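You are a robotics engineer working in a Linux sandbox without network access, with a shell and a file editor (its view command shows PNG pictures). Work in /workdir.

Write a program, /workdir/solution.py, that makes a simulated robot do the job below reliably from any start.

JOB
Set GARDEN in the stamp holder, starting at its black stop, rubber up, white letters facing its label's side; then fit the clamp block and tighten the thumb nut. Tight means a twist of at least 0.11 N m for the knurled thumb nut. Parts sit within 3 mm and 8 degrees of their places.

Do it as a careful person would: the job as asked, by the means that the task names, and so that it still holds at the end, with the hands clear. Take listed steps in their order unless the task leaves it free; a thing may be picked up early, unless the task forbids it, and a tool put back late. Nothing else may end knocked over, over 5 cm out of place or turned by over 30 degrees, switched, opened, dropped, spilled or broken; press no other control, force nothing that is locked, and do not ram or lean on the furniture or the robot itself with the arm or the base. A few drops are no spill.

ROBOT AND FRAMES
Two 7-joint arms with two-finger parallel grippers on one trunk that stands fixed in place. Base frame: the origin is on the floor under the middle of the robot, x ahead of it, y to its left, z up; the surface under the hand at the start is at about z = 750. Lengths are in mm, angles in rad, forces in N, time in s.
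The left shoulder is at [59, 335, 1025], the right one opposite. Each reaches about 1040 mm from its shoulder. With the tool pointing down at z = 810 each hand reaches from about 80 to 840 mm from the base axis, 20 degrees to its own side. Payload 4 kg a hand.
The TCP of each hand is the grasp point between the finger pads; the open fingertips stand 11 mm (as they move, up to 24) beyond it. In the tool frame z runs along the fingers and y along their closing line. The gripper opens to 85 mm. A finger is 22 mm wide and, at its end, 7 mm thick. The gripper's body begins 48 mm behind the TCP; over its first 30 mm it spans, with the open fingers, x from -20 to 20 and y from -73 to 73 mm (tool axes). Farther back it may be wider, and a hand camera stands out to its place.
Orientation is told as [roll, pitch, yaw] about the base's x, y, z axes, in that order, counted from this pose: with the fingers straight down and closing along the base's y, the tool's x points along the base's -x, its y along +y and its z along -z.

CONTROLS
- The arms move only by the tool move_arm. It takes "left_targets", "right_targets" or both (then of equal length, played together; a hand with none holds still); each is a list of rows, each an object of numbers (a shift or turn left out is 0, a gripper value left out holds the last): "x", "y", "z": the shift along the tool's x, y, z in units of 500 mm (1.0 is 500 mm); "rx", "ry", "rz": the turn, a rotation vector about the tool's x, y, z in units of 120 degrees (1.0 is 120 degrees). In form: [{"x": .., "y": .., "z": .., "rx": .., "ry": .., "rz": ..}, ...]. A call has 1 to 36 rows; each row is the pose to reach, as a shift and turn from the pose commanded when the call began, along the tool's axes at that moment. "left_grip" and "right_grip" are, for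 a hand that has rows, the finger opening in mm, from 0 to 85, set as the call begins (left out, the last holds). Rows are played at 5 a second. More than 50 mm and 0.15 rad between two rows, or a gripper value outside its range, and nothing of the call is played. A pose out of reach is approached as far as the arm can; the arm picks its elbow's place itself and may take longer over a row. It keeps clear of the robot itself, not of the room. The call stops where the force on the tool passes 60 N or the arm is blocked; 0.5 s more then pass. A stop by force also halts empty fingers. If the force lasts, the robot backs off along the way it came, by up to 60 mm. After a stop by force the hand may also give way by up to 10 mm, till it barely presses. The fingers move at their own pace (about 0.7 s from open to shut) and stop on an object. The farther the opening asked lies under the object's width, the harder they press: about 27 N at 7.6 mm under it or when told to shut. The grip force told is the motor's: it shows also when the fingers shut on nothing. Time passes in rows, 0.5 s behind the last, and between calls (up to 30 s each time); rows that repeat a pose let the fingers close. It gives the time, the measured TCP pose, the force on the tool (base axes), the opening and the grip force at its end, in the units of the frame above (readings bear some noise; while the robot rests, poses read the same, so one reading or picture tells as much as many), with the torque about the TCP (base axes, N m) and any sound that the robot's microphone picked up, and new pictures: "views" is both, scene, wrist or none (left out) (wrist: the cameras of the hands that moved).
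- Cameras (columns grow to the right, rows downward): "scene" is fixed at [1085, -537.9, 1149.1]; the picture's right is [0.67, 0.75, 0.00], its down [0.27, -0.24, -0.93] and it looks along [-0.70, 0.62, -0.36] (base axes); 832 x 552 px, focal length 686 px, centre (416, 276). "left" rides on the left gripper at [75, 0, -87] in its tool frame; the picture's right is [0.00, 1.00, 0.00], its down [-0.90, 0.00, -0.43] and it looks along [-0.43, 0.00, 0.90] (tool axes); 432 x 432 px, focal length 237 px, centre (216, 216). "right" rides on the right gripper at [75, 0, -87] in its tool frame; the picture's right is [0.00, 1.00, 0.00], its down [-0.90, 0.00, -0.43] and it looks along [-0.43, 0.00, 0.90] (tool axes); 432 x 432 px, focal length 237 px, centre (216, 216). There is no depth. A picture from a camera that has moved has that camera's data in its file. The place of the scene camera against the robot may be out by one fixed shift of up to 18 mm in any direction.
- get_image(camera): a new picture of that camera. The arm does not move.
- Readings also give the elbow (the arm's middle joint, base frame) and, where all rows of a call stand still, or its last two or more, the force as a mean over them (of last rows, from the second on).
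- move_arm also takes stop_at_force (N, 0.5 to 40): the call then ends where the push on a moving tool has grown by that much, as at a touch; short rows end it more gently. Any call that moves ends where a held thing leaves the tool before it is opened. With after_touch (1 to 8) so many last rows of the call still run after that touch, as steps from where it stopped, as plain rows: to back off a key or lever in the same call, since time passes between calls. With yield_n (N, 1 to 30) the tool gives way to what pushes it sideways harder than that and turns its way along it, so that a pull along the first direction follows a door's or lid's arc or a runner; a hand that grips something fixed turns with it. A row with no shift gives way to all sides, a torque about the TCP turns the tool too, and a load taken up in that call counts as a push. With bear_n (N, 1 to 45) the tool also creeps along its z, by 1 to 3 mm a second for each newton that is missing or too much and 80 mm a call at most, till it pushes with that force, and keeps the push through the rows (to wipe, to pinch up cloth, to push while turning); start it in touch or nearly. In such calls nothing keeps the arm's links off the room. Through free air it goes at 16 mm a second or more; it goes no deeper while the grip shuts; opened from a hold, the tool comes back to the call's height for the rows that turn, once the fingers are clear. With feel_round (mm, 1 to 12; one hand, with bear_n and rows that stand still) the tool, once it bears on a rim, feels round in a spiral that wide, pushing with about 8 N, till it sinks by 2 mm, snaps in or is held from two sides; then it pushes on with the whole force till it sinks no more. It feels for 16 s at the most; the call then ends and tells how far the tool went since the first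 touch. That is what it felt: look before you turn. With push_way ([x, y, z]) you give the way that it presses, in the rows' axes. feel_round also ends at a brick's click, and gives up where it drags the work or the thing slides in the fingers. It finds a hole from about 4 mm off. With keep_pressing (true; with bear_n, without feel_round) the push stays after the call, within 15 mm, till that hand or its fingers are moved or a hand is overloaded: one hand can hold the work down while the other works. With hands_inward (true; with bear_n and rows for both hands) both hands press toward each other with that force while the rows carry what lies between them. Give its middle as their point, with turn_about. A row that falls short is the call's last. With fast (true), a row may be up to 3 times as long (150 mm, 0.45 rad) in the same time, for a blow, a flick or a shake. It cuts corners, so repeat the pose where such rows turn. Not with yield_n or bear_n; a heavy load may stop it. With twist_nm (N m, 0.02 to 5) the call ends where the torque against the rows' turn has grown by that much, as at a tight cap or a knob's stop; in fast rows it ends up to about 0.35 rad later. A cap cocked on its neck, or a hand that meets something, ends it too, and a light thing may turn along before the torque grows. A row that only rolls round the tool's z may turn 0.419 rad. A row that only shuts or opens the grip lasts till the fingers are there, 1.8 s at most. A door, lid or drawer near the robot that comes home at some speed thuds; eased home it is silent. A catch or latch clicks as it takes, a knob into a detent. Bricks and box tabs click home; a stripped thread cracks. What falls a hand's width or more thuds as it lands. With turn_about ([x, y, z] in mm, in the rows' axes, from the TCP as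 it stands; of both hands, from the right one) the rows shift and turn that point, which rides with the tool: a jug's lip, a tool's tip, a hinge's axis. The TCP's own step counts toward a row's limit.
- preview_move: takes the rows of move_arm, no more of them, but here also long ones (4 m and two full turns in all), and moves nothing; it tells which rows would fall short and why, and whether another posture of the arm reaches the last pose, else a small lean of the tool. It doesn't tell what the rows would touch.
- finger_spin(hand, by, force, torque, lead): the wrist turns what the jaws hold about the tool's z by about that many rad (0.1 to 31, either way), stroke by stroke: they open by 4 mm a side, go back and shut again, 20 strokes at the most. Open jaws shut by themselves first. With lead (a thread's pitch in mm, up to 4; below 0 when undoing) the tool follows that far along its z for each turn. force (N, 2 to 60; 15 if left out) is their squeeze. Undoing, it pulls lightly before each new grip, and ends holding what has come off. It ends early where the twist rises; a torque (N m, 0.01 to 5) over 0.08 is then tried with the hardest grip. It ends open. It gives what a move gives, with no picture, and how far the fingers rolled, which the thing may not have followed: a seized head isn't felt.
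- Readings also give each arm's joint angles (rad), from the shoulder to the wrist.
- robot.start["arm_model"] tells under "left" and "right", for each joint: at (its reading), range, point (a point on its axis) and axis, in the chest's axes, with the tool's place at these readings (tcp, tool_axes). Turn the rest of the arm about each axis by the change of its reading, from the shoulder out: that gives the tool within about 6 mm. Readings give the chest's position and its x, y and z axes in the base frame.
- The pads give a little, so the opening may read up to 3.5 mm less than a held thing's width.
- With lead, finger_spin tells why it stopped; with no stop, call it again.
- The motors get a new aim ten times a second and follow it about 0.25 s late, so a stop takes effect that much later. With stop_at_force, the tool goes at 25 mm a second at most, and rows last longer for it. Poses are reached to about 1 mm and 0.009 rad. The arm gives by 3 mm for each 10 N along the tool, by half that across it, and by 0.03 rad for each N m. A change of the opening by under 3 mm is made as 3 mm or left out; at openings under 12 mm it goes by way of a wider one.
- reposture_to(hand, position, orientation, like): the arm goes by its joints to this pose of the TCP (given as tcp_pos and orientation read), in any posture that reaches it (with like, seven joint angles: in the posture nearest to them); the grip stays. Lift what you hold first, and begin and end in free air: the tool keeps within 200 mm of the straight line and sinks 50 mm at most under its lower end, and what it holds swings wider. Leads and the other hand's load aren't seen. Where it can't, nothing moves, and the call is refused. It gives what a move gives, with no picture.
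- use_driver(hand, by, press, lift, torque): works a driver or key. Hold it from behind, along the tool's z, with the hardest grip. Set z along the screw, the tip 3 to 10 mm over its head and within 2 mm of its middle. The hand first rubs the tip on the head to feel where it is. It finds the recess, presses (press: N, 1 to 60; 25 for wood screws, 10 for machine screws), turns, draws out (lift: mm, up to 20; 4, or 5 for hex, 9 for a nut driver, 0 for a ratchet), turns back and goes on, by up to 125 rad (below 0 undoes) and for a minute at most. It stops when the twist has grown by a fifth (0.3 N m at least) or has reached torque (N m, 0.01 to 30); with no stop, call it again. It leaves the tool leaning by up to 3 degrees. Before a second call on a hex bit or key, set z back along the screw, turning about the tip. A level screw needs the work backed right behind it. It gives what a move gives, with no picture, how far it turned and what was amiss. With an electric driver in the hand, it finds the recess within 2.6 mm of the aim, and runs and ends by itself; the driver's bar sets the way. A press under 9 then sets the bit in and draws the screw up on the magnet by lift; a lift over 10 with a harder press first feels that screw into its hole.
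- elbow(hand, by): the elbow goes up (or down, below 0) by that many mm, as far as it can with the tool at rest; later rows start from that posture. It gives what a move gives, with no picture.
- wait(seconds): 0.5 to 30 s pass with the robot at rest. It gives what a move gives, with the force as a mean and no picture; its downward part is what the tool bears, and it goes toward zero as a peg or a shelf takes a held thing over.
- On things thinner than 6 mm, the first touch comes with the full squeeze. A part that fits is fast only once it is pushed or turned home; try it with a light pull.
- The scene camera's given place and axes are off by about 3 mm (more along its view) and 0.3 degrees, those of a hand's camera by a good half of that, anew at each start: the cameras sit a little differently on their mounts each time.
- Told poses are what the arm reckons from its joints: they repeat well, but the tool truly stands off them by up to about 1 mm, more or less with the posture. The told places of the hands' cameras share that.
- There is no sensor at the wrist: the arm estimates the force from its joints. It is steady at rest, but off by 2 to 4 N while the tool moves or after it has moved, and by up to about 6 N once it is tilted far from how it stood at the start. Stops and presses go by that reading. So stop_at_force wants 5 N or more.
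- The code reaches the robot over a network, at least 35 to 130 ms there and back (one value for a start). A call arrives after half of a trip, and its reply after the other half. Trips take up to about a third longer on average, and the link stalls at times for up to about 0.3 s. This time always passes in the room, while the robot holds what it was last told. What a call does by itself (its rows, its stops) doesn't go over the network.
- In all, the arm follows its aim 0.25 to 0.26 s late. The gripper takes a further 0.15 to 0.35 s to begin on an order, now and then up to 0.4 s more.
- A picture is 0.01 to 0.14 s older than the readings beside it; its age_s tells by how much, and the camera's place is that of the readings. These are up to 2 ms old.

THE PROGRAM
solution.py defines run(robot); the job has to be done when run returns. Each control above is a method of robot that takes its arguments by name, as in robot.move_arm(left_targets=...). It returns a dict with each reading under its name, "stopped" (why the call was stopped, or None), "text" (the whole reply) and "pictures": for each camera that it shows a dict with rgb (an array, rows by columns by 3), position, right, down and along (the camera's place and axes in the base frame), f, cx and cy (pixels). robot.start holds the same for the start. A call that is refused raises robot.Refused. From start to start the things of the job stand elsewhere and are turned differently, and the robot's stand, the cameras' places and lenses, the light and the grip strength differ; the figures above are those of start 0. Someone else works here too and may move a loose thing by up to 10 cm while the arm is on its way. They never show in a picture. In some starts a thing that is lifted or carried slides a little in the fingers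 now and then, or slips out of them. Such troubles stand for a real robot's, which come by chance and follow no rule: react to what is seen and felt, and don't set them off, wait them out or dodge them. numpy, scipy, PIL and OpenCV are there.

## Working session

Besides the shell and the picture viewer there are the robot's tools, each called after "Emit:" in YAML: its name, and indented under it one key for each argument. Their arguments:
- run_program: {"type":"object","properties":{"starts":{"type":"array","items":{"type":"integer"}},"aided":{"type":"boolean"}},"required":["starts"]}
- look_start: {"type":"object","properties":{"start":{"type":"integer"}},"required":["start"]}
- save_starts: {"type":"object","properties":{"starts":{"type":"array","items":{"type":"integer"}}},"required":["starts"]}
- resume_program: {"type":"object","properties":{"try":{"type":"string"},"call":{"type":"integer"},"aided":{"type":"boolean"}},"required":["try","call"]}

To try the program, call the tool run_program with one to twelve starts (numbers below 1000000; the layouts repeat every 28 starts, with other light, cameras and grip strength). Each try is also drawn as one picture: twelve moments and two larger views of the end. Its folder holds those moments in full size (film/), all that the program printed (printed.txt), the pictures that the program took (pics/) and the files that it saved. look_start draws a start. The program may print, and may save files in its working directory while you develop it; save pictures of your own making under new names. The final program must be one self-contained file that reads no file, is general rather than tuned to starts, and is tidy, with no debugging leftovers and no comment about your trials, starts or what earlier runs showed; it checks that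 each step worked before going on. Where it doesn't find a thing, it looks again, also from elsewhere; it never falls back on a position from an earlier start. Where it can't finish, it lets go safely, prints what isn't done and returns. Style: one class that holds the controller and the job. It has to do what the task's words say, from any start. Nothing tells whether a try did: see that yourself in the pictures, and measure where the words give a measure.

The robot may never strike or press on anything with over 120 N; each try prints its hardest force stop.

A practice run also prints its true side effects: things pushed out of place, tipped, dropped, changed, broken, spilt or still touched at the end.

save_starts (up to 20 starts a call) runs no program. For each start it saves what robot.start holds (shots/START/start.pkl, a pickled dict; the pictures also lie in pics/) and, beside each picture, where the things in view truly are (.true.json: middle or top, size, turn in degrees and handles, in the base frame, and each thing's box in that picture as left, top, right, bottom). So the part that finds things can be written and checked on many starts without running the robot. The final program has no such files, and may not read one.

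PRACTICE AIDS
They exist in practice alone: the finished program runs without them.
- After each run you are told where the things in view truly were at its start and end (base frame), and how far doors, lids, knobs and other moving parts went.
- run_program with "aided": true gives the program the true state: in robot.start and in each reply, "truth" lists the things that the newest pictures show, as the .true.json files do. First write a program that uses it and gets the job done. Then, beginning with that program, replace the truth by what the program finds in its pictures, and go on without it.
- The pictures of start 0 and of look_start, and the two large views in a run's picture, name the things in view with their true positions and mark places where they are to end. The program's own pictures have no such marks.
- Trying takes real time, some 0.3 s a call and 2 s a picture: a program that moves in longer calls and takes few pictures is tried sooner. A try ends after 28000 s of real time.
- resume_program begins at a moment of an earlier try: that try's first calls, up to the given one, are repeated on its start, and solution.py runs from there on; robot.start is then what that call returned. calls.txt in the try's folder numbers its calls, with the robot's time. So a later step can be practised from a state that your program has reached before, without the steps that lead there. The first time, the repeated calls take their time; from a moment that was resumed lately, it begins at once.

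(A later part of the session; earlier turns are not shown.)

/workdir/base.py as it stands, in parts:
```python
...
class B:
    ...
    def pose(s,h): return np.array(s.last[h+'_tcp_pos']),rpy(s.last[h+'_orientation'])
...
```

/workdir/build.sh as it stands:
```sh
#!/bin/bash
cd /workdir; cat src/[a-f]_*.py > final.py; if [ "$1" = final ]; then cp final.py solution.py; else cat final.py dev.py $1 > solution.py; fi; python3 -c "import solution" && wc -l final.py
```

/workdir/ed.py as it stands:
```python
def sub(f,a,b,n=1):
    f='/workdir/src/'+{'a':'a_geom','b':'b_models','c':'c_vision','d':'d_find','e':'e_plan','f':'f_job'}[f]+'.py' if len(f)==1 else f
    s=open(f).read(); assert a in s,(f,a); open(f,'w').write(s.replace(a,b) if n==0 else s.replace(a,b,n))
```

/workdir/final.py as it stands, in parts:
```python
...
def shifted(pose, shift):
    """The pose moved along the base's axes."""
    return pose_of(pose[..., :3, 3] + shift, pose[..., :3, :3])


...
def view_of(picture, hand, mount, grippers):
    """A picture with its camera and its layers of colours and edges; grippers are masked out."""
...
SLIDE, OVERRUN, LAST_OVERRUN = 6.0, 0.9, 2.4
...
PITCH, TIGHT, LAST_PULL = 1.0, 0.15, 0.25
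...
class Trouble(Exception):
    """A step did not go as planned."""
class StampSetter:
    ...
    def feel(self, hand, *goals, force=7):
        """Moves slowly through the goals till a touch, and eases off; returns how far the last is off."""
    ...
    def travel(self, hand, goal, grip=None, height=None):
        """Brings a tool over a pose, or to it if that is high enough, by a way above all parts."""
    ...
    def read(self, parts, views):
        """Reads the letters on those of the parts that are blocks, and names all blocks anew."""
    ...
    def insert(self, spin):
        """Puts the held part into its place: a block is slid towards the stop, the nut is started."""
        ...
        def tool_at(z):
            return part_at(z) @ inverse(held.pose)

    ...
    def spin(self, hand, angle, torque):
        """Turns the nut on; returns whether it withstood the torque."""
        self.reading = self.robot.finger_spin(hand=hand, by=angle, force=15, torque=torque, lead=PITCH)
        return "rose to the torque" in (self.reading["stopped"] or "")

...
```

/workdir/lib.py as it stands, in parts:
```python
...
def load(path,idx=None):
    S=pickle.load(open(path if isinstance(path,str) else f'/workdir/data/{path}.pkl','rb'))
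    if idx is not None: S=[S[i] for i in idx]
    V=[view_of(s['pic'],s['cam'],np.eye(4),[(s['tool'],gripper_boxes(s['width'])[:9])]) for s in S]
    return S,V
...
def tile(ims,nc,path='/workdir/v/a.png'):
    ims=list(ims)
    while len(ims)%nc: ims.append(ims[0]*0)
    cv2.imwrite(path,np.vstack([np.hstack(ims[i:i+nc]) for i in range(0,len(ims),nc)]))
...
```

```bash
cd /workdir; grep ' spin ' runs/027_start53/log.txt | tail -4 | sed -E 's/ +/ /g' | cut -c1-260; ./lg 027_start30 100 400 'TAKE|refit [GAN] |inhand [GAN]|\(force\)' | cut -c1-150 | sed -n '1,12p;28,40p'
```

```text
 589.9 spin [667.9, 16.4, 816.6] [0.1, -0.4, 1.7] [0.03, 0.04, 0.03] fingers rolled: 10.001 | strokes: 5
 604.4 spin [667.4, 16.3, 817.9] [1.6, 0.1, 1.6] [0.05, 0.28, -0.04] fingers rolled: 0.733 | strokes: 2 | stopped: the twist at the wrist rose to the torque asked for
 616.8 spin [666.9, 15.8, 817.4] [0.5, -0.3, 1.1] [0.07, 0.08, 0.07] fingers rolled: 0.035 | strokes: 2 | stopped: the twist at the wrist rose to the torque asked for
 631.4 spin [667.2, 15.6, 817.2] [1.9, -0.2, 0.7] [-0.07, 0.23, -0.02] fingers rolled: 0.803 | strokes: 2
 117.2 TAKE G left lean 0 0 w 20.0 to [637. 175. 789.] last True cost 0.3
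 122.2 refit G shot 12 m0.68 n39 moved [ 0. -0.3 -0. ] -0.031 TRUTH d=[0.7 1.4 0.6] yaw 110.2/111.0 tilt 0
 132.3 inhand G m0.44 n39 shift [1.75 0.13 0.34] rot [0.001, 0.008, -0.0] w 20.0 TRUTH d=[ 0.9 0.9 -0.5] yaw -115.0/-115.0 tilt 0
 136.1 inhand G m0.57 n39 shift [-0.3 -0.35 0.37] rot [0.001, 0.016, -0.0] w 20.0 TRUTH d=[ 0.7 1.2 -0.3] yaw -114.6/-115.0 tilt 0
 142.4 refit G shot 15 m0.58 n28 moved [-0.2 -0.1 -0. ] -0.003 TRUTH d=[-0.1 1. 0.2] yaw -114.6/-115.0 tilt 0
 142.4 TAKE A left lean 0 0 w 20.0 to [629. 157. 789.] last True cost 0.7
 144.7 refit A shot 16 m0.67 n39 moved [ 0.2 0.1 -0. ] -0.024 TRUTH d=[0.1 1.6 0.6] yaw 84.8/88.0 tilt 0
 156.9 inhand A m0.62 n39 shift [-2.15 -0.34 0.42] rot [0.001, -0.015, -0.001] w 20.0 TRUTH d=[ 1. 0.4 -0.1] yaw -114.3/-114.0 tilt 1
 160.9 inhand A m0.62 n39 shift [-0.53 0.18 0.27] rot [0.001, -0.015, -0.001] w 20.0 TRUTH d=[ 1.3 0.9 -0.1] yaw -114.4/-114.0 tilt 1
 167.3 refit A shot 19 m0.70 n39 moved [0.2 0. 0. ] 0.001 TRUTH d=[1.3 1. 0.2] yaw -114.6/-115.0 tilt 0
 167.3 TAKE R left lean 0 0 w 20.0 to [621. 139. 789.] last True cost 0.1
 189.4 TAKE D left lean 0 0 w 20.0 to [613. 121. 789.] last True cost 0.1
 354.6 play l 3 SHORT err [ 0.2 0.7 -5.4] [-0.0, -0.002, -0.0] F [-1.5, 0.7, 0.5] w 20.4 (force)
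```

```bash
cd /workdir; python3 - <<'EOF'
from ed import sub
sub('f','6.0, 0.9, 2.4','6.0, 1.4, 3.2')
sub('f','''        for _ in range(9):
            stops = stops + 1 if self.spin(turner, 1 if stops else 10, TIGHT) else 0
            if stops == 2:
                self.spin(turner, 0.8, LAST_PULL)
                break
''','''        for _ in range(10):
            stops = stops + 1 if self.spin(turner, 1 if stops else 10, TIGHT) else 0
            if stops == 3 or (stops == 2 and self.spin(turner, 0.8, LAST_PULL)):
                break
''')
EOF
grep -n spin runs/027_start53/calls.txt | tail -4; for d in runs/02[147]_*; do grep ' spin ' $d/log.txt | sed -E 's/.*rolled: ([-0-9.]+).*/\1/' | tail -3 | tr '\n' ' '; echo -n '| '; done; echo; grep TAKE runs/027_start53/log.txt | tail -1
cat > solution.py <<'EOF'
def run(robot):
    def yaw():
        r=robot.get_image(camera='left')
        return {t['name'][:5]:(t['yaw'],t['centre']) for t in r.get('truth',[]) if t['name'][:5] in('knurl','stamp','clamp')}
    print(yaw())
    for by,tq in ((0.8,0.25),(1,0.15),(0.8,0.2),(0.8,0.25)):
        r=robot.finger_spin(hand='left',by=by,force=15,torque=tq,lead=1.0)
        print(tq,[l[:70] for l in r['text'].split('\n') if not l.startswith(('left','right','chest','t:'))],yaw())
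EOF
```

```text
213:213 589.9 s finger_spin
215:215 604.4 s finger_spin
217:217 616.8 s finger_spin
218:218 631.4 s finger_spin
0.541 0.017 0.035 | 0.559 0.035 0.035 | 0.733 0.14 0.017 | 2.478 0.017 0.017 | 0.733 0.017 0.017 | 1.239 0.035 0.017 | 0.559 0.035 0.017 | 0.96 0.017 0.017 | 0.663 0.017 0.035 | 0.733 0.017 0.035 | 1.065 0.035 0.017 | 0.838 0.017 0.017 | 0.541 0.0 0.035 | 0.541 0.017 0.017 | 0.925 0.0 0.035 | 0.908 0.035 0.017 | 0.75 0.017 0.017 | 0.663 0.035 0.035 | 0.925 0.035 0.017 | 0.733 0.035 0.803 | 0.663 0.035 0.017 | 
 432.5 TAKE holder right lean 25 25 w 44.0 to [651. -46. 779.] last  cost 0.0
```

Emit:
resume_program:
  try: "027_start53"
  call: 217
  aided: true

```text
start 53: the program ran to its end; ended at 666 s after 9 calls; force stops 0; side effects: letter holder is still touched; picture: runs/028_start53/film.png
truly, at the start (base frame, mm): stamp holder middle [726.0, -8.0, 779.0], turned 17.0 degrees; letter g block middle [744.0, -165.0, 775.0], turned -134.0 degrees; letter a block middle [533.0, -119.0, 775.0], turned 77.0 degrees; letter r block middle [582.0, -26.0, 775.0], turned 170.0 degrees; letter d block middle [616.0, -356.0, 760.0], turned -177.0 degrees; letter e block middle [725.0, 87.0, 775.0], turned -138.0 degrees; letter n block middle [575.0, 160.0, 775.0], turned 31.0 degrees; clamp block middle [553.0, -306.0, 767.0], turned -132.0 degrees; knurled thumb nut middle [639.0, -274.0, 765.0], turned 123.0 degrees; letter s block middle [642.0, 195.0, 775.0], turned -87.0 degrees; green craft board middle [647.0, -40.0, 754.0], turned -91.0 degrees; letter o block middle [634.0, -209.0, 775.0], turned -87.0 degrees; letter t block middle [697.0, -281.0, 775.0], turned -84.0 degrees; pen cap middle [799.0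, 290.0, 756.0], turned -88.0 degrees; black journal pen middle [797.0, 344.0, 755.0], turned -88.0 degrees
truly, at the end (base frame, mm): stamp holder middle [653.0, -47.0, 779.0], turned 77.0 degrees; letter g block middle [635.0, -125.0, 790.0], turned 77.0 degrees; letter a block middle [640.0, -106.0, 790.0], turned 77.0 degrees; letter r block middle [645.0, -86.0, 790.0], turned 77.0 degrees; letter d block middle [649.0, -66.0, 789.0], turned 77.0 degrees; letter e block middle [654.0, -47.0, 789.0], turned 77.0 degrees; letter n block middle [658.0, -28.0, 789.0], turned 77.0 degrees; clamp block middle [668.0, 15.0, 781.0], turned -103.0 degrees; knurled thumb nut middle [668.0, 15.0, 796.0], turned 92.0 degrees; letter o block middle [633.0, -209.0, 775.0], turned -87.0 degrees; green craft board middle [647.0, -39.0, 754.0], turned -91.0 degrees; letter t block middle [697.0, -280.0, 775.0], turned -84.0 degrees; letter s block middle [641.0, 196.0, 775.0], turned -87.0 degrees; curl of backing paper middle [866.0, 12.0, 753.0], its own corners [[895.0, 22.0, 750.0], [847.0, -15.0, 750.0], [847.0, -15.0, 756.0], [895.0, 22.0, 756.0]], 77% lying open; bead page marker middle [892.0, -71.0, 755.0], turned to 0.4 degrees (shut -100.0, open 100.0); bead page marker middle [893.0, -88.0, 755.0], turned to 0.4 degrees (shut -100.0, open 100.0)
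truly, parts that move: bead page marker turns from -100 (shut) to 100 (open) degrees: 0.4 at the start, 0.4 to 0.4 on the way, 0.4 at the end; bead page marker turns from -100 (shut) to 100 (open) degrees: 0.4 at the start, 0.4 to 0.4 on the way, 0.4 at the end; bead page marker turns from -100 (shut) to 100 (open) degrees: 0.4 at the start, 0.4 to 0.4 on the way, 0.4 at the end
{'stamp': (77.0, [653.0, -47.0, 779.0]), 'clamp': (-103.0, [667.0, 15.0, 781.0]), 'knurl': (97.0, [667.0, 15.0, 796.0])}
0.25 ['fingers rolled: 0.803', 'strokes: 2'] {'stamp': (77.0, [653.0, -47.0, 779.0]), 'clamp': (-103.0, [667.0, 15.0, 781.0]), 'knurl': (92.0, [667.0, 15.0, 796.0])}
0.15 ['fingers rolled: 0.14', 'strokes: 2', 'stopped: the twist at the wrist rose to the torque asked for'] {'stamp': (77.0, [653.0, -47.0, 779.0]), 'clamp': (-103.0, [667.0, 15.0, 781.0]), 'knurl': (92.0, [667.0, 15.0, 796.0])}
0.2 ['fingers rolled: 0.017', 'strokes: 2', 'stopped: the twist at the wrist rose to the torque asked for'] {'stamp': (77.0, [653.0, -47.0, 779.0]), 'clamp': (-103.0, [668.0, 15.0, 781.0]), 'knurl': (92.0, [668.0, 15.0, 796.0])}
0.25 ['fingers rolled: 0.0', 'strokes: 2', 'stopped: the twist at the wrist rose to the torque asked for'] {'stamp': (77.0, [653.0, -47.0, 779.0]), 'clamp': (-103.0, [668.0, 15.0, 781.0]), 'knurl': (92.0, [668.0, 15.0, 796.0])}
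```

```bash
cd /workdir; ./build.sh final; awk 'length>120{print FILENAME": "FNR": "length}' solution.py; grep -nE "print\(|open\(|pickle|truth|TODO|debug|start [0-9]|trial" solution.py | cut -c1-150; python3 - <<'EOF'
import ast,re
s=open('solution.py').read();t=ast.parse(s)
names=set()
for n in ast.walk(t):
    if isinstance(n,(ast.FunctionDef,ast.ClassDef)): names.add(n.name)
for n in t.body:
    if isinstance(n,ast.Assign):
        for x in ast.walk(n.targets[0]):
            if isinstance(x,ast.Name): names.add(x.id)
    if isinstance(n,(ast.Import,ast.ImportFrom)): names|={a.asname or a.name for a in n.names}
print([n for n in names if len(re.findall(r'\b%s\b'%n,s))<2])
for f in ast.walk(t):
    if isinstance(f,ast.FunctionDef):
        st={x.id for x in ast.walk(f) if isinstance(x,ast.Name) and isinstance(x.ctx,ast.Store)}|{a.arg for a in f.args.args}
        ld={x.id for x in ast.walk(f) if isinstance(x,ast.Name) and isinstance(x.ctx,ast.Load)}
        if st-ld-{'_','self'}: print(f.name,st-ld-{'_','self'})
EOF
grep -n "#" solution.py | grep -v '|' | grep -v -- '-----' | cut -c1-130
```

```text
1674 final.py
684:    """Fits a part within some play: by random trials that close in, then by its edges."""
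1314:        trial, play, axes = part_of(part.kind, part.pose, model), RESTING, np.eye(3)
1317:        fit(trial, views, [other for other in self.parts if not among(other, [part, *members])], play, axes)
1319:            trial.pose[:3, :3] = turn(swing(part.pose[:3, 2], trial.pose[:3, 2]), 1) @ part.pose[:3, :3]
1320:        part.match, part.presence, part.shown = trial.match, trial.presence, trial.shown
1324:            self.shift(part, trial.pose)
1651:        print("Not done: " + "; ".join(left) + "." if left else f"{WORD} is set and clamped, and the nut is tight.")
1662:                print(f"Looking again: {trouble}.")
['__init__']
20:# The table and the craft board on it.
26:# The holder's frame has its origin in the middle of its bounding box, x from the stop to the
27:# stud and the label on the -y side. A block's z points to its rubber, its white letter to -y.
206:# Pictures are balanced so that the board's mat has this RGB value. Each colour is then a middle
207:# and a spread of log(red / green) and log(green / blue).
358:# The letters of the set as they stand on the rubber, one character to a square mm.
388:# The eight turns that leave a block's outline as it is.
399:    glyphs = [np.float32([[" .+#".index(mark) / 3 for mark in row] for row in glyph])
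643:# The ways a part can rest: its axes, the range of its heading and the step to search it with.
650:# How freely a fit may move a part, by where it is: in mm along some axes and round them at its rim.
851:# The heights of clutter to allow for off the board; the lower ones serve where a part has got among it.
857:# The room that the fingers need along the holder, in its frame.
859:# The turns after which a part is as good as before.
924:# The tool's place for turning the nut, in the holder's frame, with its fingertips just over the clamp.
1109:# The least presence by which a part counts as being there: in general, astray, and if it is held or set.
1111:# Over its place, the height at which a part meets the holder and the one that it is lowered to,
1112:# and by how much it may stop short of that without having caught on an edge.
1114:# A block goes in this far from its place and is slid a little farther; the last one closes up the row.
1116:# The thread's pitch, the twist that the nut has to withstand and that of the last pull, in N m.
1137:    # The arms.
1227:    # Looking.
1351:    # What is where.
1399:    # Handling the parts.
1522:            # The thread takes the nut from one face only; from the other it slides down the stud.
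1542:    # The steps of the job.
1610:        # A nut that meets no stop is not on the thread, and has to be turned over.
```

```bash
cd /workdir; sed -i 's/by random trials that close in/by random steps that close in/' src/d_find.py; sed -i 's/\btrial\b/fitted/g' src/f_job.py; ./build.sh final; awk 'length>120{print FNR": "length}' solution.py; grep -c trial solution.py; cp -r src bak/src_029; md5sum solution.py
```

```text
1674 final.py
0
b2498748c3c6b8a81fbb5cd145d5edf4  solution.py
```

Emit:
run_program:
  starts: [1001,2002,3003,4004,5010,6001]

```text
start 1001: the program ran to its end; ended at 697 s after 243 calls; force stops 0; side effects: none; picture: runs/029_start1001/film.png
truly, at the start (base frame, mm): stamp holder middle [684.0, -22.0, 779.0], turned 86.0 degrees; letter g block middle [608.0, 19.0, 775.0], turned 59.0 degrees; letter a block middle [717.0, 143.0, 775.0], turned 130.0 degrees; letter r block middle [508.0, 13.0, 775.0], turned 10.0 degrees; letter d block middle [507.0, -177.0, 775.0], turned 52.0 degrees; letter e block middle [706.0, -156.0, 775.0], turned 171.0 degrees; letter n block middle [554.0, 96.0, 775.0], turned -109.0 degrees; clamp block middle [504.0, -43.0, 767.0], turned -34.0 degrees; knurled thumb nut middle [472.0, -243.0, 760.0], turned 91.0 degrees; letter o block middle [592.0, -204.0, 775.0], turned -86.0 degrees; letter s block middle [595.0, 201.0, 775.0], turned -86.0 degrees; letter t block middle [656.0, -275.0, 775.0], turned -83.0 degrees; green craft board middle [603.0, -34.0, 754.0], turned -90.0 degrees
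truly, at the end (base frame, mm): stamp holder middle [658.0, -62.0, 779.0], turned 85.0 degrees; letter g block middle [651.0, -141.0, 789.0], turned 85.0 degrees; letter a block middle [653.0, -121.0, 789.0], turned 85.0 degrees; letter r block middle [655.0, -101.0, 789.0], turned 85.0 degrees; letter d block middle [656.0, -81.0, 789.0], turned 85.0 degrees; letter e block middle [658.0, -61.0, 789.0], turned 85.0 degrees; letter n block middle [659.0, -41.0, 789.0], turned 85.0 degrees; clamp block middle [663.0, 2.0, 781.0], turned -95.0 degrees; knurled thumb nut middle [663.0, 2.0, 796.0], turned -97.0 degrees
truly, parts that move: bead page marker turns from -100 (shut) to 100 (open) degrees: 0.4 at the start, 0.4 to 0.4 on the way, 0.4 at the end; bead page marker turns from -100 (shut) to 100 (open) degrees: 0.4 at the start, 0.4 to 0.4 on the way, 0.4 at the end; bead page marker turns from -100 (shut) to 100 (open) degrees: 0.4 at the start, 0.4 to 0.4 on the way, 0.4 at the end
GARDEN is set and clamped, and the nut is tight.

start 2002: the program ran to its end; ended at 900 s after 324 calls; force stops 0; side effects: none; picture: runs/029_start2002/film.png
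truly, at the start (base frame, mm): stamp holder middle [672.0, 25.0, 779.0], turned -86.0 degrees; letter g block middle [478.0, 45.0, 775.0], turned -87.0 degrees; letter a block middle [686.0, 218.0, 775.0], turned -179.0 degrees; letter r block middle [518.0, 248.0, 775.0], turned 69.0 degrees; letter d block middle [741.0, -101.0, 760.0], turned -172.0 degrees; letter e block middle [581.0, 134.0, 775.0], turned 79.0 degrees; letter n block middle [493.0, 307.0, 775.0], turned -23.0 degrees; clamp block middle [717.0, 350.0, 765.0], turned 58.0 degrees; knurled thumb nut middle [611.0, 13.0, 765.0], turned -36.0 degrees; letter s block middle [579.0, 330.0, 775.0], turned -86.0 degrees; letter o block middle [581.0, -75.0, 775.0], turned -86.0 degrees; pen cap middle [749.0, 440.0, 756.0], turned -88.0 degrees; green craft board middle [590.0, 95.0, 754.0], turned -90.0 degrees; black journal pen middle [747.0, 494.0, 755.0], turned -88.0 degrees; letter t block middle [646.0, -144.0, 775.0], turned -83.0 degrees; curl of backing paper middle [816.0, 162.0, 753.0], its own corners [[845.0, 172.0, 750.0], [797.0, 135.0, 750.0], [797.0, 135.0, 756.0], [845.0, 172.0, 756.0]], 77% lying open
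truly, at the end (base frame, mm): stamp holder middle [670.0, 28.0, 779.0], turned -85.0 degrees; letter g block middle [663.0, 108.0, 789.0], turned -85.0 degrees; letter a block middle [665.0, 88.0, 789.0], turned -85.0 degrees; letter r block middle [666.0, 68.0, 789.0], turned -85.0 degrees; letter d block middle [668.0, 48.0, 789.0], turned -85.0 degrees; letter e block middle [670.0, 28.0, 789.0], turned -85.0 degrees; letter n block middle [672.0, 8.0, 789.0], turned -85.0 degrees; clamp block middle [676.0, -35.0, 781.0], turned -85.0 degrees; knurled thumb nut middle [676.0, -35.0, 796.0], turned 16.0 degrees; letter s block middle [578.0, 330.0, 775.0], turned -86.0 degrees
truly, parts that move: bead page marker turns from -100 (shut) to 100 (open) degrees: 0.4 at the start, 0.4 to 0.4 on the way, 0.4 at the end; bead page marker turns from -100 (shut) to 100 (open) degrees: 0.4 at the start, 0.4 to 0.4 on the way, 0.4 at the end; bead page marker turns from -100 (shut) to 100 (open) degrees: 0.4 at the start, 0.4 to 0.4 on the way, 0.4 at the end
Looking again: the clamp is not in the fingers.
GARDEN is set and clamped, and the nut is tight.

start 3003: the program ran to its end; ended at 919 s after 332 calls; force stops 0; side effects: none; picture: runs/029_start3003/film.png
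truly, at the start (base frame, mm): stamp holder middle [648.0, 25.0, 779.0], turned 88.0 degrees; letter g block middle [536.0, 57.0, 775.0], turned 12.0 degrees; letter a block middle [634.0, 286.0, 775.0], turned 0.0 degrees; letter r block middle [713.0, 42.0, 775.0], turned -166.0 degrees; letter d block middle [529.0, -149.0, 775.0], turned -93.0 degrees; letter e block middle [546.0, 19.0, 775.0], turned -105.0 degrees; letter n block middle [719.0, 323.0, 760.0], turned -119.0 degrees; clamp block middle [708.0, 245.0, 767.0], turned 1.0 degrees; knurled thumb nut middle [499.0, -25.0, 765.0], turned 127.0 degrees; letter o block middle [590.0, -160.0, 775.0], turned -86.0 degrees; green craft board middle [600.0, 10.0, 754.0], turned -90.0 degrees; letter t block middle [655.0, -230.0, 775.0], turned -83.0 degrees; letter s block middle [590.0, 245.0, 775.0], turned -86.0 degrees; wide script tape roll middle [825.0, -251.0, 770.0], turned -121.0 degrees; bead page marker middle [843.0, -38.0, 755.0], turned to 0.4 degrees (shut -100.0, open 100.0); bead page marker middle [842.0, -21.0, 755.0], turned to 0.4 degrees (shut -100.0, open 100.0)
truly, at the end (base frame, mm): stamp holder middle [648.0, 22.0, 779.0], turned 88.0 degrees; letter g block middle [645.0, -58.0, 789.0], turned 88.0 degrees; letter a block middle [646.0, -38.0, 789.0], turned 88.0 degrees; letter r block middle [647.0, -18.0, 789.0], turned 88.0 degrees; letter d block middle [648.0, 2.0, 789.0], turned 88.0 degrees; letter e block middle [649.0, 22.0, 789.0], turned 88.0 degrees; letter n block middle [649.0, 42.0, 789.0], turned 88.0 degrees; clamp block middle [651.0, 86.0, 781.0], turned -92.0 degrees; knurled thumb nut middle [650.0, 86.0, 796.0], turned -100.0 degrees; letter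 s block middle [590.0, 245.0, 775.0], turned -86.0 degrees
truly, parts that move: bead page marker turns from -100 (shut) to 100 (open) degrees: 0.4 at the start, 0.4 to 0.4 on the way, 0.4 at the end; bead page marker turns from -100 (shut) to 100 (open) degrees: 0.4 at the start, 0.4 to 0.4 on the way, 0.4 at the end; bead page marker turns from -100 (shut) to 100 (open) degrees: 0.4 at the start, 0.4 to 0.4 on the way, 0.4 at the end
Looking again: the G is not in the fingers.
GARDEN is set and clamped, and the nut is tight.

start 4004: the program ran to its end; ended at 797 s after 279 calls; force stops 0; side effects: none; picture: runs/029_start4004/film.png
truly, at the start (base frame, mm): stamp holder middle [679.0, -134.0, 779.0], turned 38.0 degrees; letter g block middle [693.0, 43.0, 775.0], turned -22.0 degrees; letter a block middle [608.0, 256.0, 766.0], turned 118.0 degrees; letter r block middle [528.0, -82.0, 775.0], turned 137.0 degrees; letter d block middle [483.0, -125.0, 775.0], turned 22.0 degrees; letter e block middle [671.0, 215.0, 775.0], turned 66.0 degrees; letter n block middle [568.0, 92.0, 775.0], turned -73.0 degrees; clamp block middle [541.0, -184.0, 767.0], turned -33.0 degrees; knurled thumb nut middle [688.0, -273.0, 765.0], turned -167.0 degrees; letter o block middle [578.0, -239.0, 775.0], turned -86.0 degrees; letter s block middle [577.0, 166.0, 775.0], turned -86.0 degrees; letter t block middle [643.0, -309.0, 775.0], turned -83.0 degrees; green craft board middle [587.0, -69.0, 754.0], turned -90.0 degrees
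truly, at the end (base frame, mm): stamp holder middle [628.0, -93.0, 779.0], turned 83.0 degrees; letter g block middle [619.0, -173.0, 789.0], turned 83.0 degrees; letter a block middle [621.0, -153.0, 789.0], turned 83.0 degrees; letter r block middle [624.0, -133.0, 789.0], turned 83.0 degrees; letter d block middle [626.0, -113.0, 789.0], turned 83.0 degrees; letter e block middle [628.0, -93.0, 789.0], turned 83.0 degrees; letter n block middle [631.0, -73.0, 789.0], turned 83.0 degrees; clamp block middle [636.0, -30.0, 781.0], turned 83.0 degrees; knurled thumb nut middle [636.0, -30.0, 796.0], turned -131.0 degrees; letter t block middle [643.0, -309.0, 775.0], turned -83.0 degrees; letter o block middle [578.0, -239.0, 775.0], turned -86.0 degrees
truly, parts that move: bead page marker turns from -100 (shut) to 100 (open) degrees: 0.4 at the start, 0.4 to 0.4 on the way, 0.4 at the end; squared page turns from 0 (shut) to 180 (open) degrees: 180 at the start, 180 to 180 on the way, 180 at the end; journal front cover turns from 0 (shut) to 180 (open) degrees: 180 at the start, 180 to 180 on the way, 180 at the end; bead page marker turns from -100 (shut) to 100 (open) degrees: 0.4 at the start, 0.4 to 0.4 on the way, 0.4 at the end; bead page marker turns from -100 (shut) to 100 (open) degrees: 0.4 at the start, 0.4 to 0.4 on the way, 0.4 at the end; checked page turns from 0 (shut) to 180 (open) degrees: -0 at the start, -0 to -0 on the way, -0 at the end; tea-stained page turns from 0 (shut) to 180 (open) degrees: -0 at the start, -0 to -0 on the way, -0 at the end
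Looking again: the nut is not in the fingers.
GARDEN is set and clamped, and the nut is tight.

start 5010: the program ran to its end; ended at 939 s after 336 calls; force stops 0; side effects: none; picture: runs/029_start5010/film.png
truly, at the start (base frame, mm): stamp holder middle [731.0, -117.0, 776.0], turned 93.0 degrees; letter g block middle [549.0, -215.0, 775.0], turned 37.0 degrees; letter a block middle [702.0, 48.0, 775.0], turned -38.0 degrees; letter r block middle [639.0, -145.0, 775.0], turned 55.0 degrees; letter d block middle [591.0, -313.0, 775.0], turned 72.0 degrees; letter e block middle [507.0, 38.0, 775.0], turned -142.0 degrees; letter n block middle [507.0, -90.0, 775.0], turned 20.0 degrees; clamp block middle [660.0, 155.0, 767.0], turned 159.0 degrees; knurled thumb nut middle [508.0, 194.0, 765.0], turned 6.0 degrees; letter o block middle [590.0, -210.0, 775.0], turned -86.0 degrees; letter t block middle [655.0, -280.0, 775.0], turned -83.0 degrees; green craft board middle [600.0, -40.0, 754.0], turned -90.0 degrees; letter s block middle [590.0, 195.0, 775.0], turned -86.0 degrees; wide script tape roll middle [825.0, -301.0, 770.0], turned -121.0 degrees; double-sided tape roll middle [788.0, -388.0, 754.0], turned 177.0 degrees; small kraft tape roll middle [860.0, -274.0, 756.0], turned -168.0 degrees
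truly, at the end (base frame, mm): stamp holder middle [635.0, 1.0, 779.0], turned 94.0 degrees; letter g block middle [640.0, -79.0, 789.0], turned 93.0 degrees; letter a block middle [638.0, -59.0, 789.0], turned 93.0 degrees; letter r block middle [637.0, -39.0, 789.0], turned 93.0 degrees; letter d block middle [636.0, -19.0, 789.0], turned 94.0 degrees; letter e block middle [635.0, 1.0, 789.0], turned 94.0 degrees; letter n block middle [634.0, 22.0, 789.0], turned 94.0 degrees; clamp block middle [631.0, 65.0, 781.0], turned 94.0 degrees; knurled thumb nut middle [631.0, 65.0, 796.0], turned -140.0 degrees
truly, parts that move: bead page marker turns from -100 (shut) to 100 (open) degrees: 0.4 at the start, 0.4 to 0.4 on the way, 0.4 at the end; bead page marker turns from -100 (shut) to 100 (open) degrees: 0.4 at the start, 0.4 to 0.4 on the way, 0.4 at the end; bead page marker turns from -100 (shut) to 100 (open) degrees: 0.4 at the start, 0.4 to 0.4 on the way, 0.4 at the end
Looking again: something lies on the holder.
Looking again: the clamp does not go in.
GARDEN is set and clamped, and the nut is tight.

start 6001: the program ran to its end; ended at 783 s after 277 calls; force stops 0; side effects: none; picture: runs/029_start6001/film.png
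truly, at the start (base frame, mm): stamp holder middle [751.0, 171.0, 779.0], turned -100.0 degrees; letter g block middle [564.0, -91.0, 775.0], turned 64.0 degrees; letter a block middle [759.0, 348.0, 775.0], turned 160.0 degrees; letter r block middle [687.0, -78.0, 775.0], turned -74.0 degrees; letter d block middle [585.0, -220.0, 775.0], turned -141.0 degrees; letter e block middle [568.0, 144.0, 775.0], turned -8.0 degrees; letter n block middle [735.0, 43.0, 775.0], turned -98.0 degrees; clamp block middle [668.0, -13.0, 767.0], turned -105.0 degrees; knurled thumb nut middle [588.0, 184.0, 765.0], turned 91.0 degrees; letter o block middle [640.0, -110.0, 775.0], turned -86.0 degrees; letter t block middle [705.0, -180.0, 775.0], turned -83.0 degrees; letter s block middle [640.0, 295.0, 775.0], turned -86.0 degrees; green craft board middle [650.0, 60.0, 754.0], turned -90.0 degrees
truly, at the end (base frame, mm): stamp holder middle [639.0, 124.0, 779.0], turned -108.0 degrees; letter g block middle [663.0, 200.0, 789.0], turned -108.0 degrees; letter a block middle [657.0, 181.0, 789.0], turned -108.0 degrees; letter r block middle [651.0, 162.0, 789.0], turned -108.0 degrees; letter d block middle [645.0, 143.0, 789.0], turned -108.0 degrees; letter e block middle [639.0, 124.0, 789.0], turned -108.0 degrees; letter n block middle [633.0, 105.0, 789.0], turned -108.0 degrees; clamp block middle [619.0, 64.0, 781.0], turned 73.0 degrees; knurled thumb nut middle [619.0, 63.0, 796.0], turned 15.0 degrees; letter s block middle [640.0, 295.0, 775.0], turned -86.0 degrees
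truly, parts that move: bead page marker turns from -100 (shut) to 100 (open) degrees: 0.4 at the start, 0.4 to 0.4 on the way, 0.4 at the end; bead page marker turns from -100 (shut) to 100 (open) degrees: 0.4 at the start, 0.4 to 0.4 on the way, 0.4 at the end; squared page turns from 0 (shut) to 180 (open) degrees: 180 at the start, 180 to 180 on the way, 180 at the end; journal front cover turns from 0 (shut) to 180 (open) degrees: 180 at the start, 180 to 180 on the way, 180 at the end; bead page marker turns from -100 (shut) to 100 (open) degrees: 0.4 at the start, 0.4 to 0.4 on the way, 0.4 at the end; checked page turns from 0 (shut) to 180 (open) degrees: -0 at the start, -0 to -0 on the way, -0 at the end
Looking again: the G is not where it was.
GARDEN is set and clamped, and the nut is tight.
```

```bash
cd /workdir/runs/029_start5010; ls pics | grep png | tr '\n' ' ' | sed 's/.png//g; s/_left/l/g; s/_right/r/g' | cut -c1-700; echo; cat printed.txt; awk '{d=$2-p; if (d>24) print $1,$2,d; p=$2}' calls.txt | tr '\n' ';'; ls pics | head -3
```

```text
000l 000r 000_scene 006l 009l 012l 016l 020r 024r 028r 031r 034r 036r 041r 051r 054r 060r 063r 070r 074l 080l 084l 090l 094r 100r 104r 110r 113r 118r 122r 128r 132l 139l 142l 149l 151l 157l 160l 166l 170r 174l 176l 181l 194l 197l 199l 201l 203l 207r 209r 211r 213r 215r 218r 220r 223r 226l 228l 234l 238l 258l 260l 262l 264l 266l 268l 272r 274r 276r 278r 280r 282r 286l 291l 294l 300l 304r 307l 309l 314l 317l 323l 326r 329l 331l 337l 340l 347l 350r 353l 356r 361l 382r 385l 

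Looking again: something lies on the holder.
Looking again: the clamp does not go in.
GARDEN is set and clamped, and the nut is tight.
27 92.8 27.9;186 399.4 31.1;243 544.5 28.1;300 688.1 39.1;317 782.0 46.5;319 828.9 46.2;321 875.2 45.6;000_left.json
000_left.png
000_right.json
```

```bash
cd /workdir/runs/029_start5010; python3 - <<'EOF'
import cv2,numpy as np,glob
ims=[]
for n in (170,174,176,181,226,228,234,238,286,291,294,300):
    f=glob.glob('pics/%03d_*.png'%n)[0];im=cv2.imread(f)[120:400,76:356].copy();cv2.putText(im,str(n),(4,18),0,.6,(0,255,255),2);ims.append(im)
cv2.imwrite('/workdir/v/a.png',np.vstack([np.hstack(ims[i:i+4]) for i in (0,4,8)]))
EOF
sed -n '158,172p' calls.txt | cut -d' ' -f1,2 | tr '\n' ';'
```

```text
158 312.7;159 314.1;160 315.2;161 319.2;162 319.9;163 323.1;164 323.9;165 327.1;166 327.9;167 330.3;168 331.0;169 333.4;170 334.2;171 339.2;172 343.3;
```

View /workdir/v/a.png

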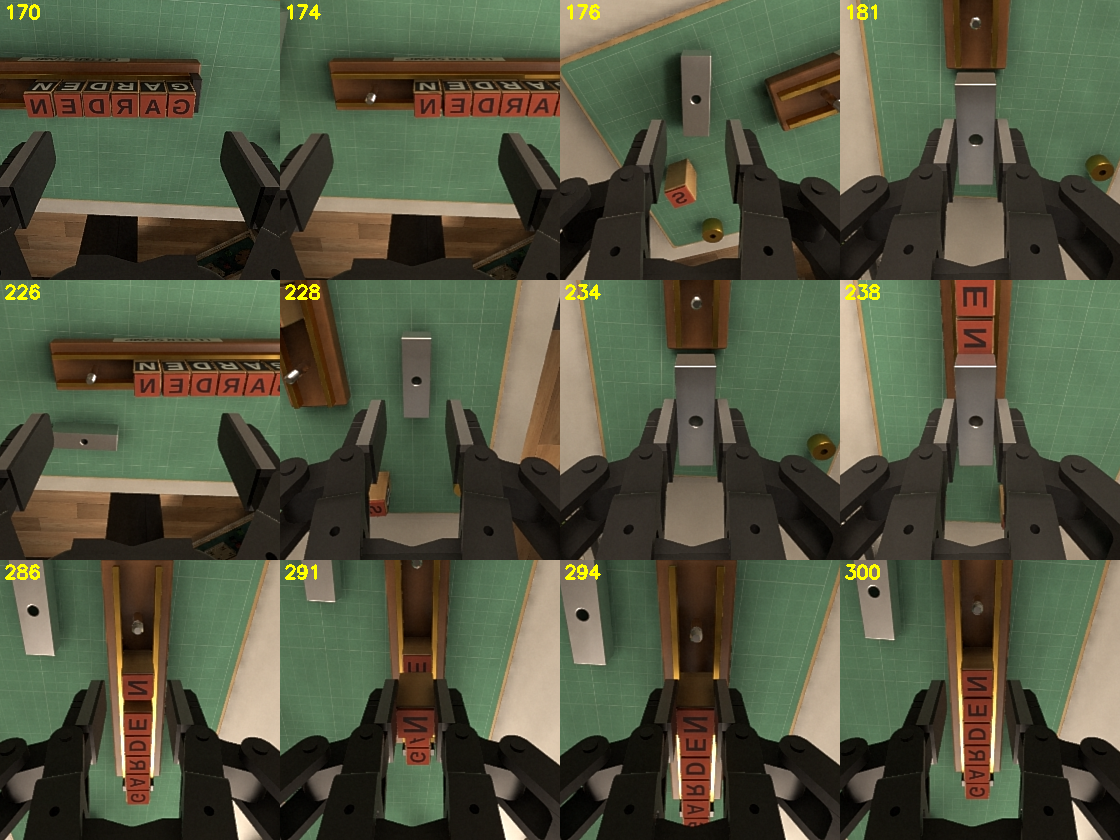

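```bash
cd /workdir; ./build.sh
```

```text
1674 final.py
```

Emit:
run_program:
  starts: [5010]
  aided: true

```text
start 5010: the program ran to its end; ended at 766 s after 266 calls; force stops 0; side effects: none; picture: runs/030_start5010/film.png
truly, at the start (base frame, mm): stamp holder middle [731.0, -117.0, 776.0], turned 93.0 degrees; letter g block middle [549.0, -215.0, 775.0], turned 37.0 degrees; letter a block middle [702.0, 48.0, 775.0], turned -38.0 degrees; letter r block middle [639.0, -145.0, 775.0], turned 55.0 degrees; letter d block middle [591.0, -313.0, 775.0], turned 72.0 degrees; letter e block middle [507.0, 38.0, 775.0], turned -142.0 degrees; letter n block middle [507.0, -90.0, 775.0], turned 20.0 degrees; clamp block middle [660.0, 155.0, 767.0], turned 159.0 degrees; knurled thumb nut middle [508.0, 194.0, 765.0], turned 6.0 degrees; letter o block middle [590.0, -210.0, 775.0], turned -86.0 degrees; letter t block middle [655.0, -280.0, 775.0], turned -83.0 degrees; green craft board middle [600.0, -40.0, 754.0], turned -90.0 degrees; letter s block middle [590.0, 195.0, 775.0], turned -86.0 degrees; wide script tape roll middle [825.0, -301.0, 770.0], turned -121.0 degrees; double-sided tape roll middle [788.0, -388.0, 754.0], turned 177.0 degrees; small kraft tape roll middle [860.0, -274.0, 756.0], turned -168.0 degrees
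truly, at the end (base frame, mm): stamp holder middle [636.0, -2.0, 779.0], turned 94.0 degrees; letter g block middle [642.0, -81.0, 789.0], turned 94.0 degrees; letter a block middle [640.0, -61.0, 789.0], turned 94.0 degrees; letter r block middle [639.0, -41.0, 789.0], turned 94.0 degrees; letter d block middle [637.0, -22.0, 789.0], turned 94.0 degrees; letter e block middle [636.0, -2.0, 789.0], turned 94.0 degrees; letter n block middle [634.0, 18.0, 789.0], turned 94.0 degrees; clamp block middle [632.0, 63.0, 781.0], turned 94.0 degrees; knurled thumb nut middle [631.0, 62.0, 796.0], turned 35.0 degrees
truly, parts that move: bead page marker turns from -100 (shut) to 100 (open) degrees: 0.4 at the start, 0.4 to 0.4 on the way, 0.4 at the end; bead page marker turns from -100 (shut) to 100 (open) degrees: 0.4 at the start, 0.4 to 0.4 on the way, 0.4 at the end; bead page marker turns from -100 (shut) to 100 (open) degrees: 0.4 at the start, 0.4 to 0.4 on the way, 0.4 at the end; squared page turns from 0 (shut) to 180 (open) degrees: 180 at the start, 180 to 180 on the way, 180 at the end
Looking again: the R is not in the fingers.
GARDEN is set and clamped, and the nut is tight.
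hor Gr Al Rr ! Rr Rr Dr El Nl cll nul hor
```

```bash
cd /workdir/runs/029_start5010; cat pics/181_left.json | tr -d '\n ' | cut -c1-420; echo; sed -n '140,190p' calls.txt | cut -d' ' -f1,2 | tr '\n' ';'; echo; grep -c . calls.txt; grep -v move_arm calls.txt | head -3; cd /workdir;  ./lg 030_start5010 330 520 'TAKE|inhand|refit [Nc]' | cut -c1-150 | tail -12
```

```text
{"position":[631.6,46.1,938.3],"right":[-0.9979,-0.0645,0.002],"down":[-0.0574,0.9023,0.4272],"along":[-0.0294,0.4262,-0.9042],"f":237.1,"cx":216.0,"cy":216.0,"age_s":0.046}

140 280.8;141 285.6;142 289.6;143 290.3;144 292.8;145 293.5;146 296.3;147 297.5;148 299.2;149 301.5;150 302.3;151 303.6;152 304.8;153 305.5;154 306.4;155 307.5;156 310.6;157 311.4;158 312.7;159 314.1;160 315.2;161 319.2;162 319.9;163 323.1;164 323.9;165 327.1;166 327.9;167 330.3;168 331.0;169 333.4;170 334.2;171 339.2;172 343.3;173 344.0;174 347.2;175 348.7;176 352.1;177 352.8;178 356.0;179 356.8;180 360.0;181 360.7;182 364.0;183 364.8;184 367.6;185 368.3;186 399.4;187 400.1;188 404.3;189 409.0;190 410.5;
336
300 688.1 s finger_spin
317 782.0 s finger_spin
319 828.9 s finger_spin
 396.5 refit N shot 49 m0.70 n39 moved [-0.1 0. 0. ] 0.001 TRUTH d=[-1.6 -0.2 0.1] yaw 94.0/94.0 tilt 0
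 416.2 refit N shot 51 m0.71 n64 moved [ 0.3 -0.1 -0. ] 0.002 TRUTH d=[-0.5 0.5 -0.2] yaw 94.0/94.0 tilt 0
 416.2 TAKE clamp left lean 0 0 w 20.0 to [630. 62. 781.] last True cost 0.0
 419.5 refit clamp shot 52 m0.53 n54 moved [-0.9 -0.2 -0. ] 0.000 TRUTH d=[-0.4 -0.4 0.4] yaw 159.5/159.0 tilt 0
 428.5 inhand clamp m0.72 n54 shift [-0.17 0.36 0.63] rot [0.0, -0.02, 0.0] w 20.0 TRUTH d=[-0.7 -0.3 -1.6] yaw 94.0/94.0 tilt 0
 431.5 inhand clamp m0.80 n54 shift [-0.08 -0. -0.02] rot [-0.0, 0.004, -0.0] w 20.0 TRUTH d=[-1. 0.1 -1.2] yaw 93.9/94.0 tilt 0
 443.5 refit clamp shot 55 m0.64 n36 moved [-0. 0.1 -0. ] -0.002 TRUTH d=[-0.6 -0.4 -0.2] yaw 94.1/94.0 tilt 0
 463.1 refit N shot 57 m0.70 n64 moved [-0.2 0. -0. ] -0.001 TRUTH d=[-0.1 -0.2 -0.3] yaw 94.5/94.0 tilt 0
 463.1 refit clamp shot 57 m0.57 n82 moved [0.2 0.2 0. ] 0.001 TRUTH d=[-0.8 -0.1 -0.3] yaw 94.4/94.0 tilt 0
 463.1 TAKE nut left lean 0 0 w 21.5 to [629. 63. 796.] last True cost 0.1
 477.3 inhand nut m0.71 n47 shift [-0.52 0.54 0.46] rot [0.0, 0.025, 0.0] w 22.1 TRUTH d=[-1.2 -0.8 0.4] yaw 94.3/44.0 tilt 0
 480.4 inhand nut m0.74 n47 shift [-0.35 -0.08 0.33] rot [0.0, 0.02, 0.0] w 22.1 TRUTH d=[-1.2 0.3 -0.1] yaw 94.3/44.0 tilt 0
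```

```bash
cd /workdir; cat > solution.py <<'EOF'
import numpy as np
def run(robot):
    def show(r):
        T={t['name']:t for t in r.get('truth',[])};print(r['left_tcp_pos'],r['left_wrist_force'],r['left_width'],r['stopped'] and r['stopped'][:40],[(n[:8],t['centre'],t['yaw'],t['tilt']) for n,t in T.items() if n[:8] in('stamp ho','letter n','letter e','clamp bl')])
    show(robot.move_arm(left_targets=[{}],views='wrist'))
    show(robot.move_arm(left_targets=[{'z':k*3.5/500} for k in range(1,5)],stop_at_force=7,views='wrist'))
EOF
```

```text
(no output)
```

Emit:
resume_program:
  try: "029_start5010"
  call: 151
  aided: true

```text
start 5010: the program ran to its end; ended at 306 s after 2 calls; force stops 0; side effects: letter clamp is still touched; picture: runs/031_start5010/film.png
truly, at the start (base frame, mm): stamp holder middle [731.0, -117.0, 776.0], turned 93.0 degrees; letter g block middle [549.0, -215.0, 775.0], turned 37.0 degrees; letter a block middle [702.0, 48.0, 775.0], turned -38.0 degrees; letter r block middle [639.0, -145.0, 775.0], turned 55.0 degrees; letter d block middle [591.0, -313.0, 775.0], turned 72.0 degrees; letter e block middle [507.0, 38.0, 775.0], turned -142.0 degrees; letter n block middle [507.0, -90.0, 775.0], turned 20.0 degrees; clamp block middle [660.0, 155.0, 767.0], turned 159.0 degrees; knurled thumb nut middle [508.0, 194.0, 765.0], turned 6.0 degrees; letter o block middle [590.0, -210.0, 775.0], turned -86.0 degrees; letter t block middle [655.0, -280.0, 775.0], turned -83.0 degrees; green craft board middle [600.0, -40.0, 754.0], turned -90.0 degrees; letter s block middle [590.0, 195.0, 775.0], turned -86.0 degrees; wide script tape roll middle [825.0, -301.0, 770.0], turned -121.0 degrees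; double-sided tape roll middle [788.0, -388.0, 754.0], turned 177.0 degrees; small kraft tape roll middle [860.0, -274.0, 756.0], turned -168.0 degrees
truly, at the end (base frame, mm): stamp holder middle [635.0, 3.0, 779.0], turned 93.0 degrees; letter g block middle [640.0, -77.0, 789.0], turned 93.0 degrees; letter a block middle [639.0, -57.0, 789.0], turned 94.0 degrees; letter r block middle [638.0, -37.0, 789.0], turned 94.0 degrees; letter d block middle [637.0, -17.0, 789.0], turned 94.0 degrees; letter e block middle [635.0, 3.0, 789.0], turned 94.0 degrees; letter n block middle [634.0, 24.0, 789.0], turned 94.0 degrees; clamp block middle [632.0, 66.0, 809.0], turned 93.0 degrees; knurled thumb nut middle [508.0, 194.0, 765.0], turned 6.0 degrees; green craft board middle [600.0, -40.0, 754.0], turned -90.0 degrees; letter s block middle [590.0, 195.0, 775.0], turned -86.0 degrees; curl of backing paper middle [816.0, 12.0, 753.0], its own corners [[845.0, 22.0, 750.0], [797.0, -15.0, 750.0], [797.0, -15.0, 756.0], [845.0, 22.0, 756.0]], 77% lying open; bead page marker middle [842.0, -71.0, 755.0], turned to 0.4 degrees (shut -100.0, open 100.0); pen cap middle [749.0, 290.0, 756.0], turned -88.0 degrees; bead page marker middle [843.0, -88.0, 755.0], turned to 0.4 degrees (shut -100.0, open 100.0); letter o block middle [590.0, -210.0, 775.0], turned -86.0 degrees
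truly, parts that move: bead page marker turns from -100 (shut) to 100 (open) degrees: 0.4 at the start, 0.4 to 0.4 on the way, 0.4 at the end; bead page marker turns from -100 (shut) to 100 (open) degrees: 0.4 at the start, 0.4 to 0.4 on the way, 0.4 at the end; bead page marker turns from -100 (shut) to 100 (open) degrees: 0.4 at the start, 0.4 to 0.4 on the way, 0.4 at the end
[630.8, 66.6, 851.1] [-0.7, 1.2, 3.1] 20.0 None [('stamp ho', [635.0, 3.0, 779.0], 93.0, 0), ('letter e', [635.0, 3.0, 789.0], 94.0, 0), ('letter n', [634.0, 24.0, 789.0], 94.0, 0), ('clamp bl', [632.0, 66.0, 823.0], 93.0, 0)]
[630.9, 66.4, 836.6] [-0.8, -1.3, 0.2] 20.0 None [('stamp ho', [635.0, 3.0, 779.0], 93.0, 0), ('letter e', [635.0, 3.0, 789.0], 94.0, 0), ('letter n', [634.0, 24.0, 789.0], 94.0, 0), ('clamp bl', [632.0, 66.0, 809.0], 93.0, 0)]
```

```bash
cd /workdir/runs/029_start5010; sed -n '186,226p' calls.txt | cut -d' ' -f1,2 | tr '\n' ';'; echo; for n in 234 238; do cat pics/${n}_left.json | tr -d '\n ' | cut -c1-36; done; cd /workdir; export OMP_NUM_THREADS=1; cat > /tmp/m.py <<'EOF'
import sys,json; sys.path.insert(0,'/workdir')
from lib import *
from PIL import Image
def V(n):
    f=glob.glob('/workdir/runs/029_start5010/pics/%03d_*.png'%n)[0];p=json.load(open(f[:-3]+'json'));p['rgb']=np.array(Image.open(f).convert('RGB'));return view_of(p,'left',np.eye(4),[])
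ims=[cv2.resize(V(n).rgb[y:y+h,x:x+w,::-1].clip(0,255).astype(np.uint8),None,fx=3,fy=3,interpolation=cv2.INTER_CUBIC) for n,x,y,w,h in ((170,85,165,200,90),(226,150,165,200,90),(300,120,180,200,90),(238,120,140,200,90))]
tile(ims,2)
EOF
python3 /tmp/m.py
```

```text
186 399.4;187 400.1;188 404.3;189 409.0;190 410.5;191 414.1;192 414.8;193 417.6;194 419.0;195 420.7;196 421.8;197 422.6;198 423.9;199 425.0;200 425.8;201 426.5;202 427.4;203 428.2;204 429.3;205 430.4;206 447.6;207 448.8;208 450.0;209 467.1;210 468.3;211 469.3;212 470.4;213 473.9;214 475.0;215 476.3;216 477.5;217 480.4;218 483.1;219 483.9;220 485.2;221 485.9;222 487.7;223 488.5;224 489.8;225 490.5;226 492.1;
{"position":[631.8,45.0,937.6],"righ
{"position":[635.2,-11.9,926.6],"rig
```

View /workdir/v/a.png

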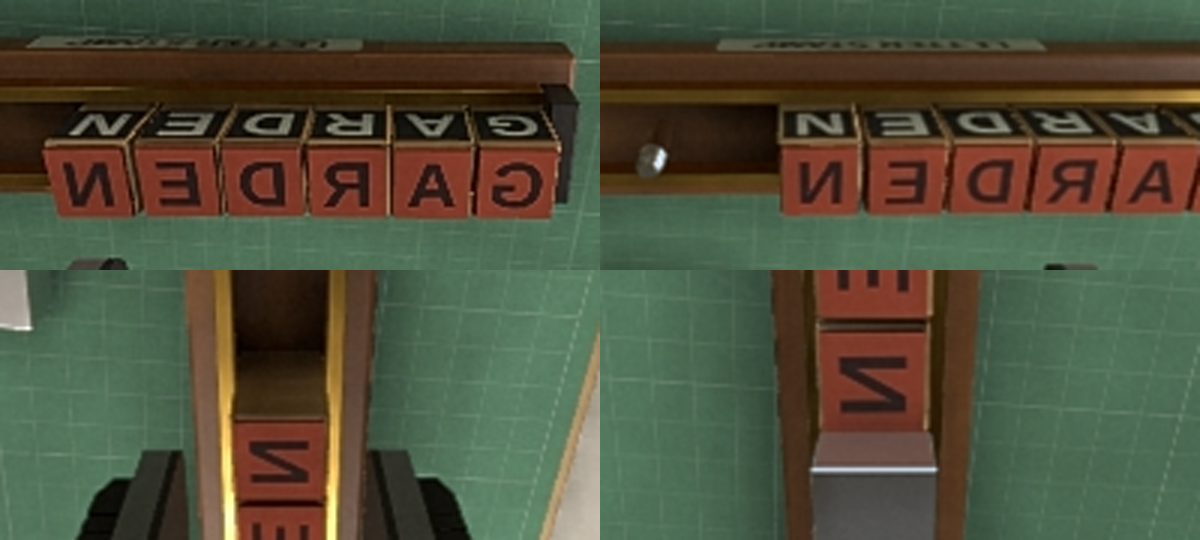

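```bash
cd /workdir; python3 - <<'EOF'
from ed import sub
sub('f','''        self.travel(hand, tool_at(rest))
        if self.feel(hand, tool_at(meeting + 4)) > 3:
            raise Trouble("something lies on the holder")
''','''        berth = BERTH * (part.kind == "clamp") * holder.pose[:3, 0]
        self.travel(hand, shifted(tool_at(rest), berth))
        if self.feel(hand, shifted(tool_at(meeting + 4), berth)) > 3:
            raise Trouble(f"the {part.name} meets something over the holder")
''')
sub('f','''SLIDE, OVERRUN, LAST_OVERRUN = 6.0, 1.4, 3.2
''','''SLIDE, OVERRUN, LAST_OVERRUN = 6.0, 1.4, 3.2
# The clamp keeps this much farther from the row till it is below the last block's top edge.
BERTH = 2.5
''')
EOF
./build.sh
```

```text
1677 final.py
```

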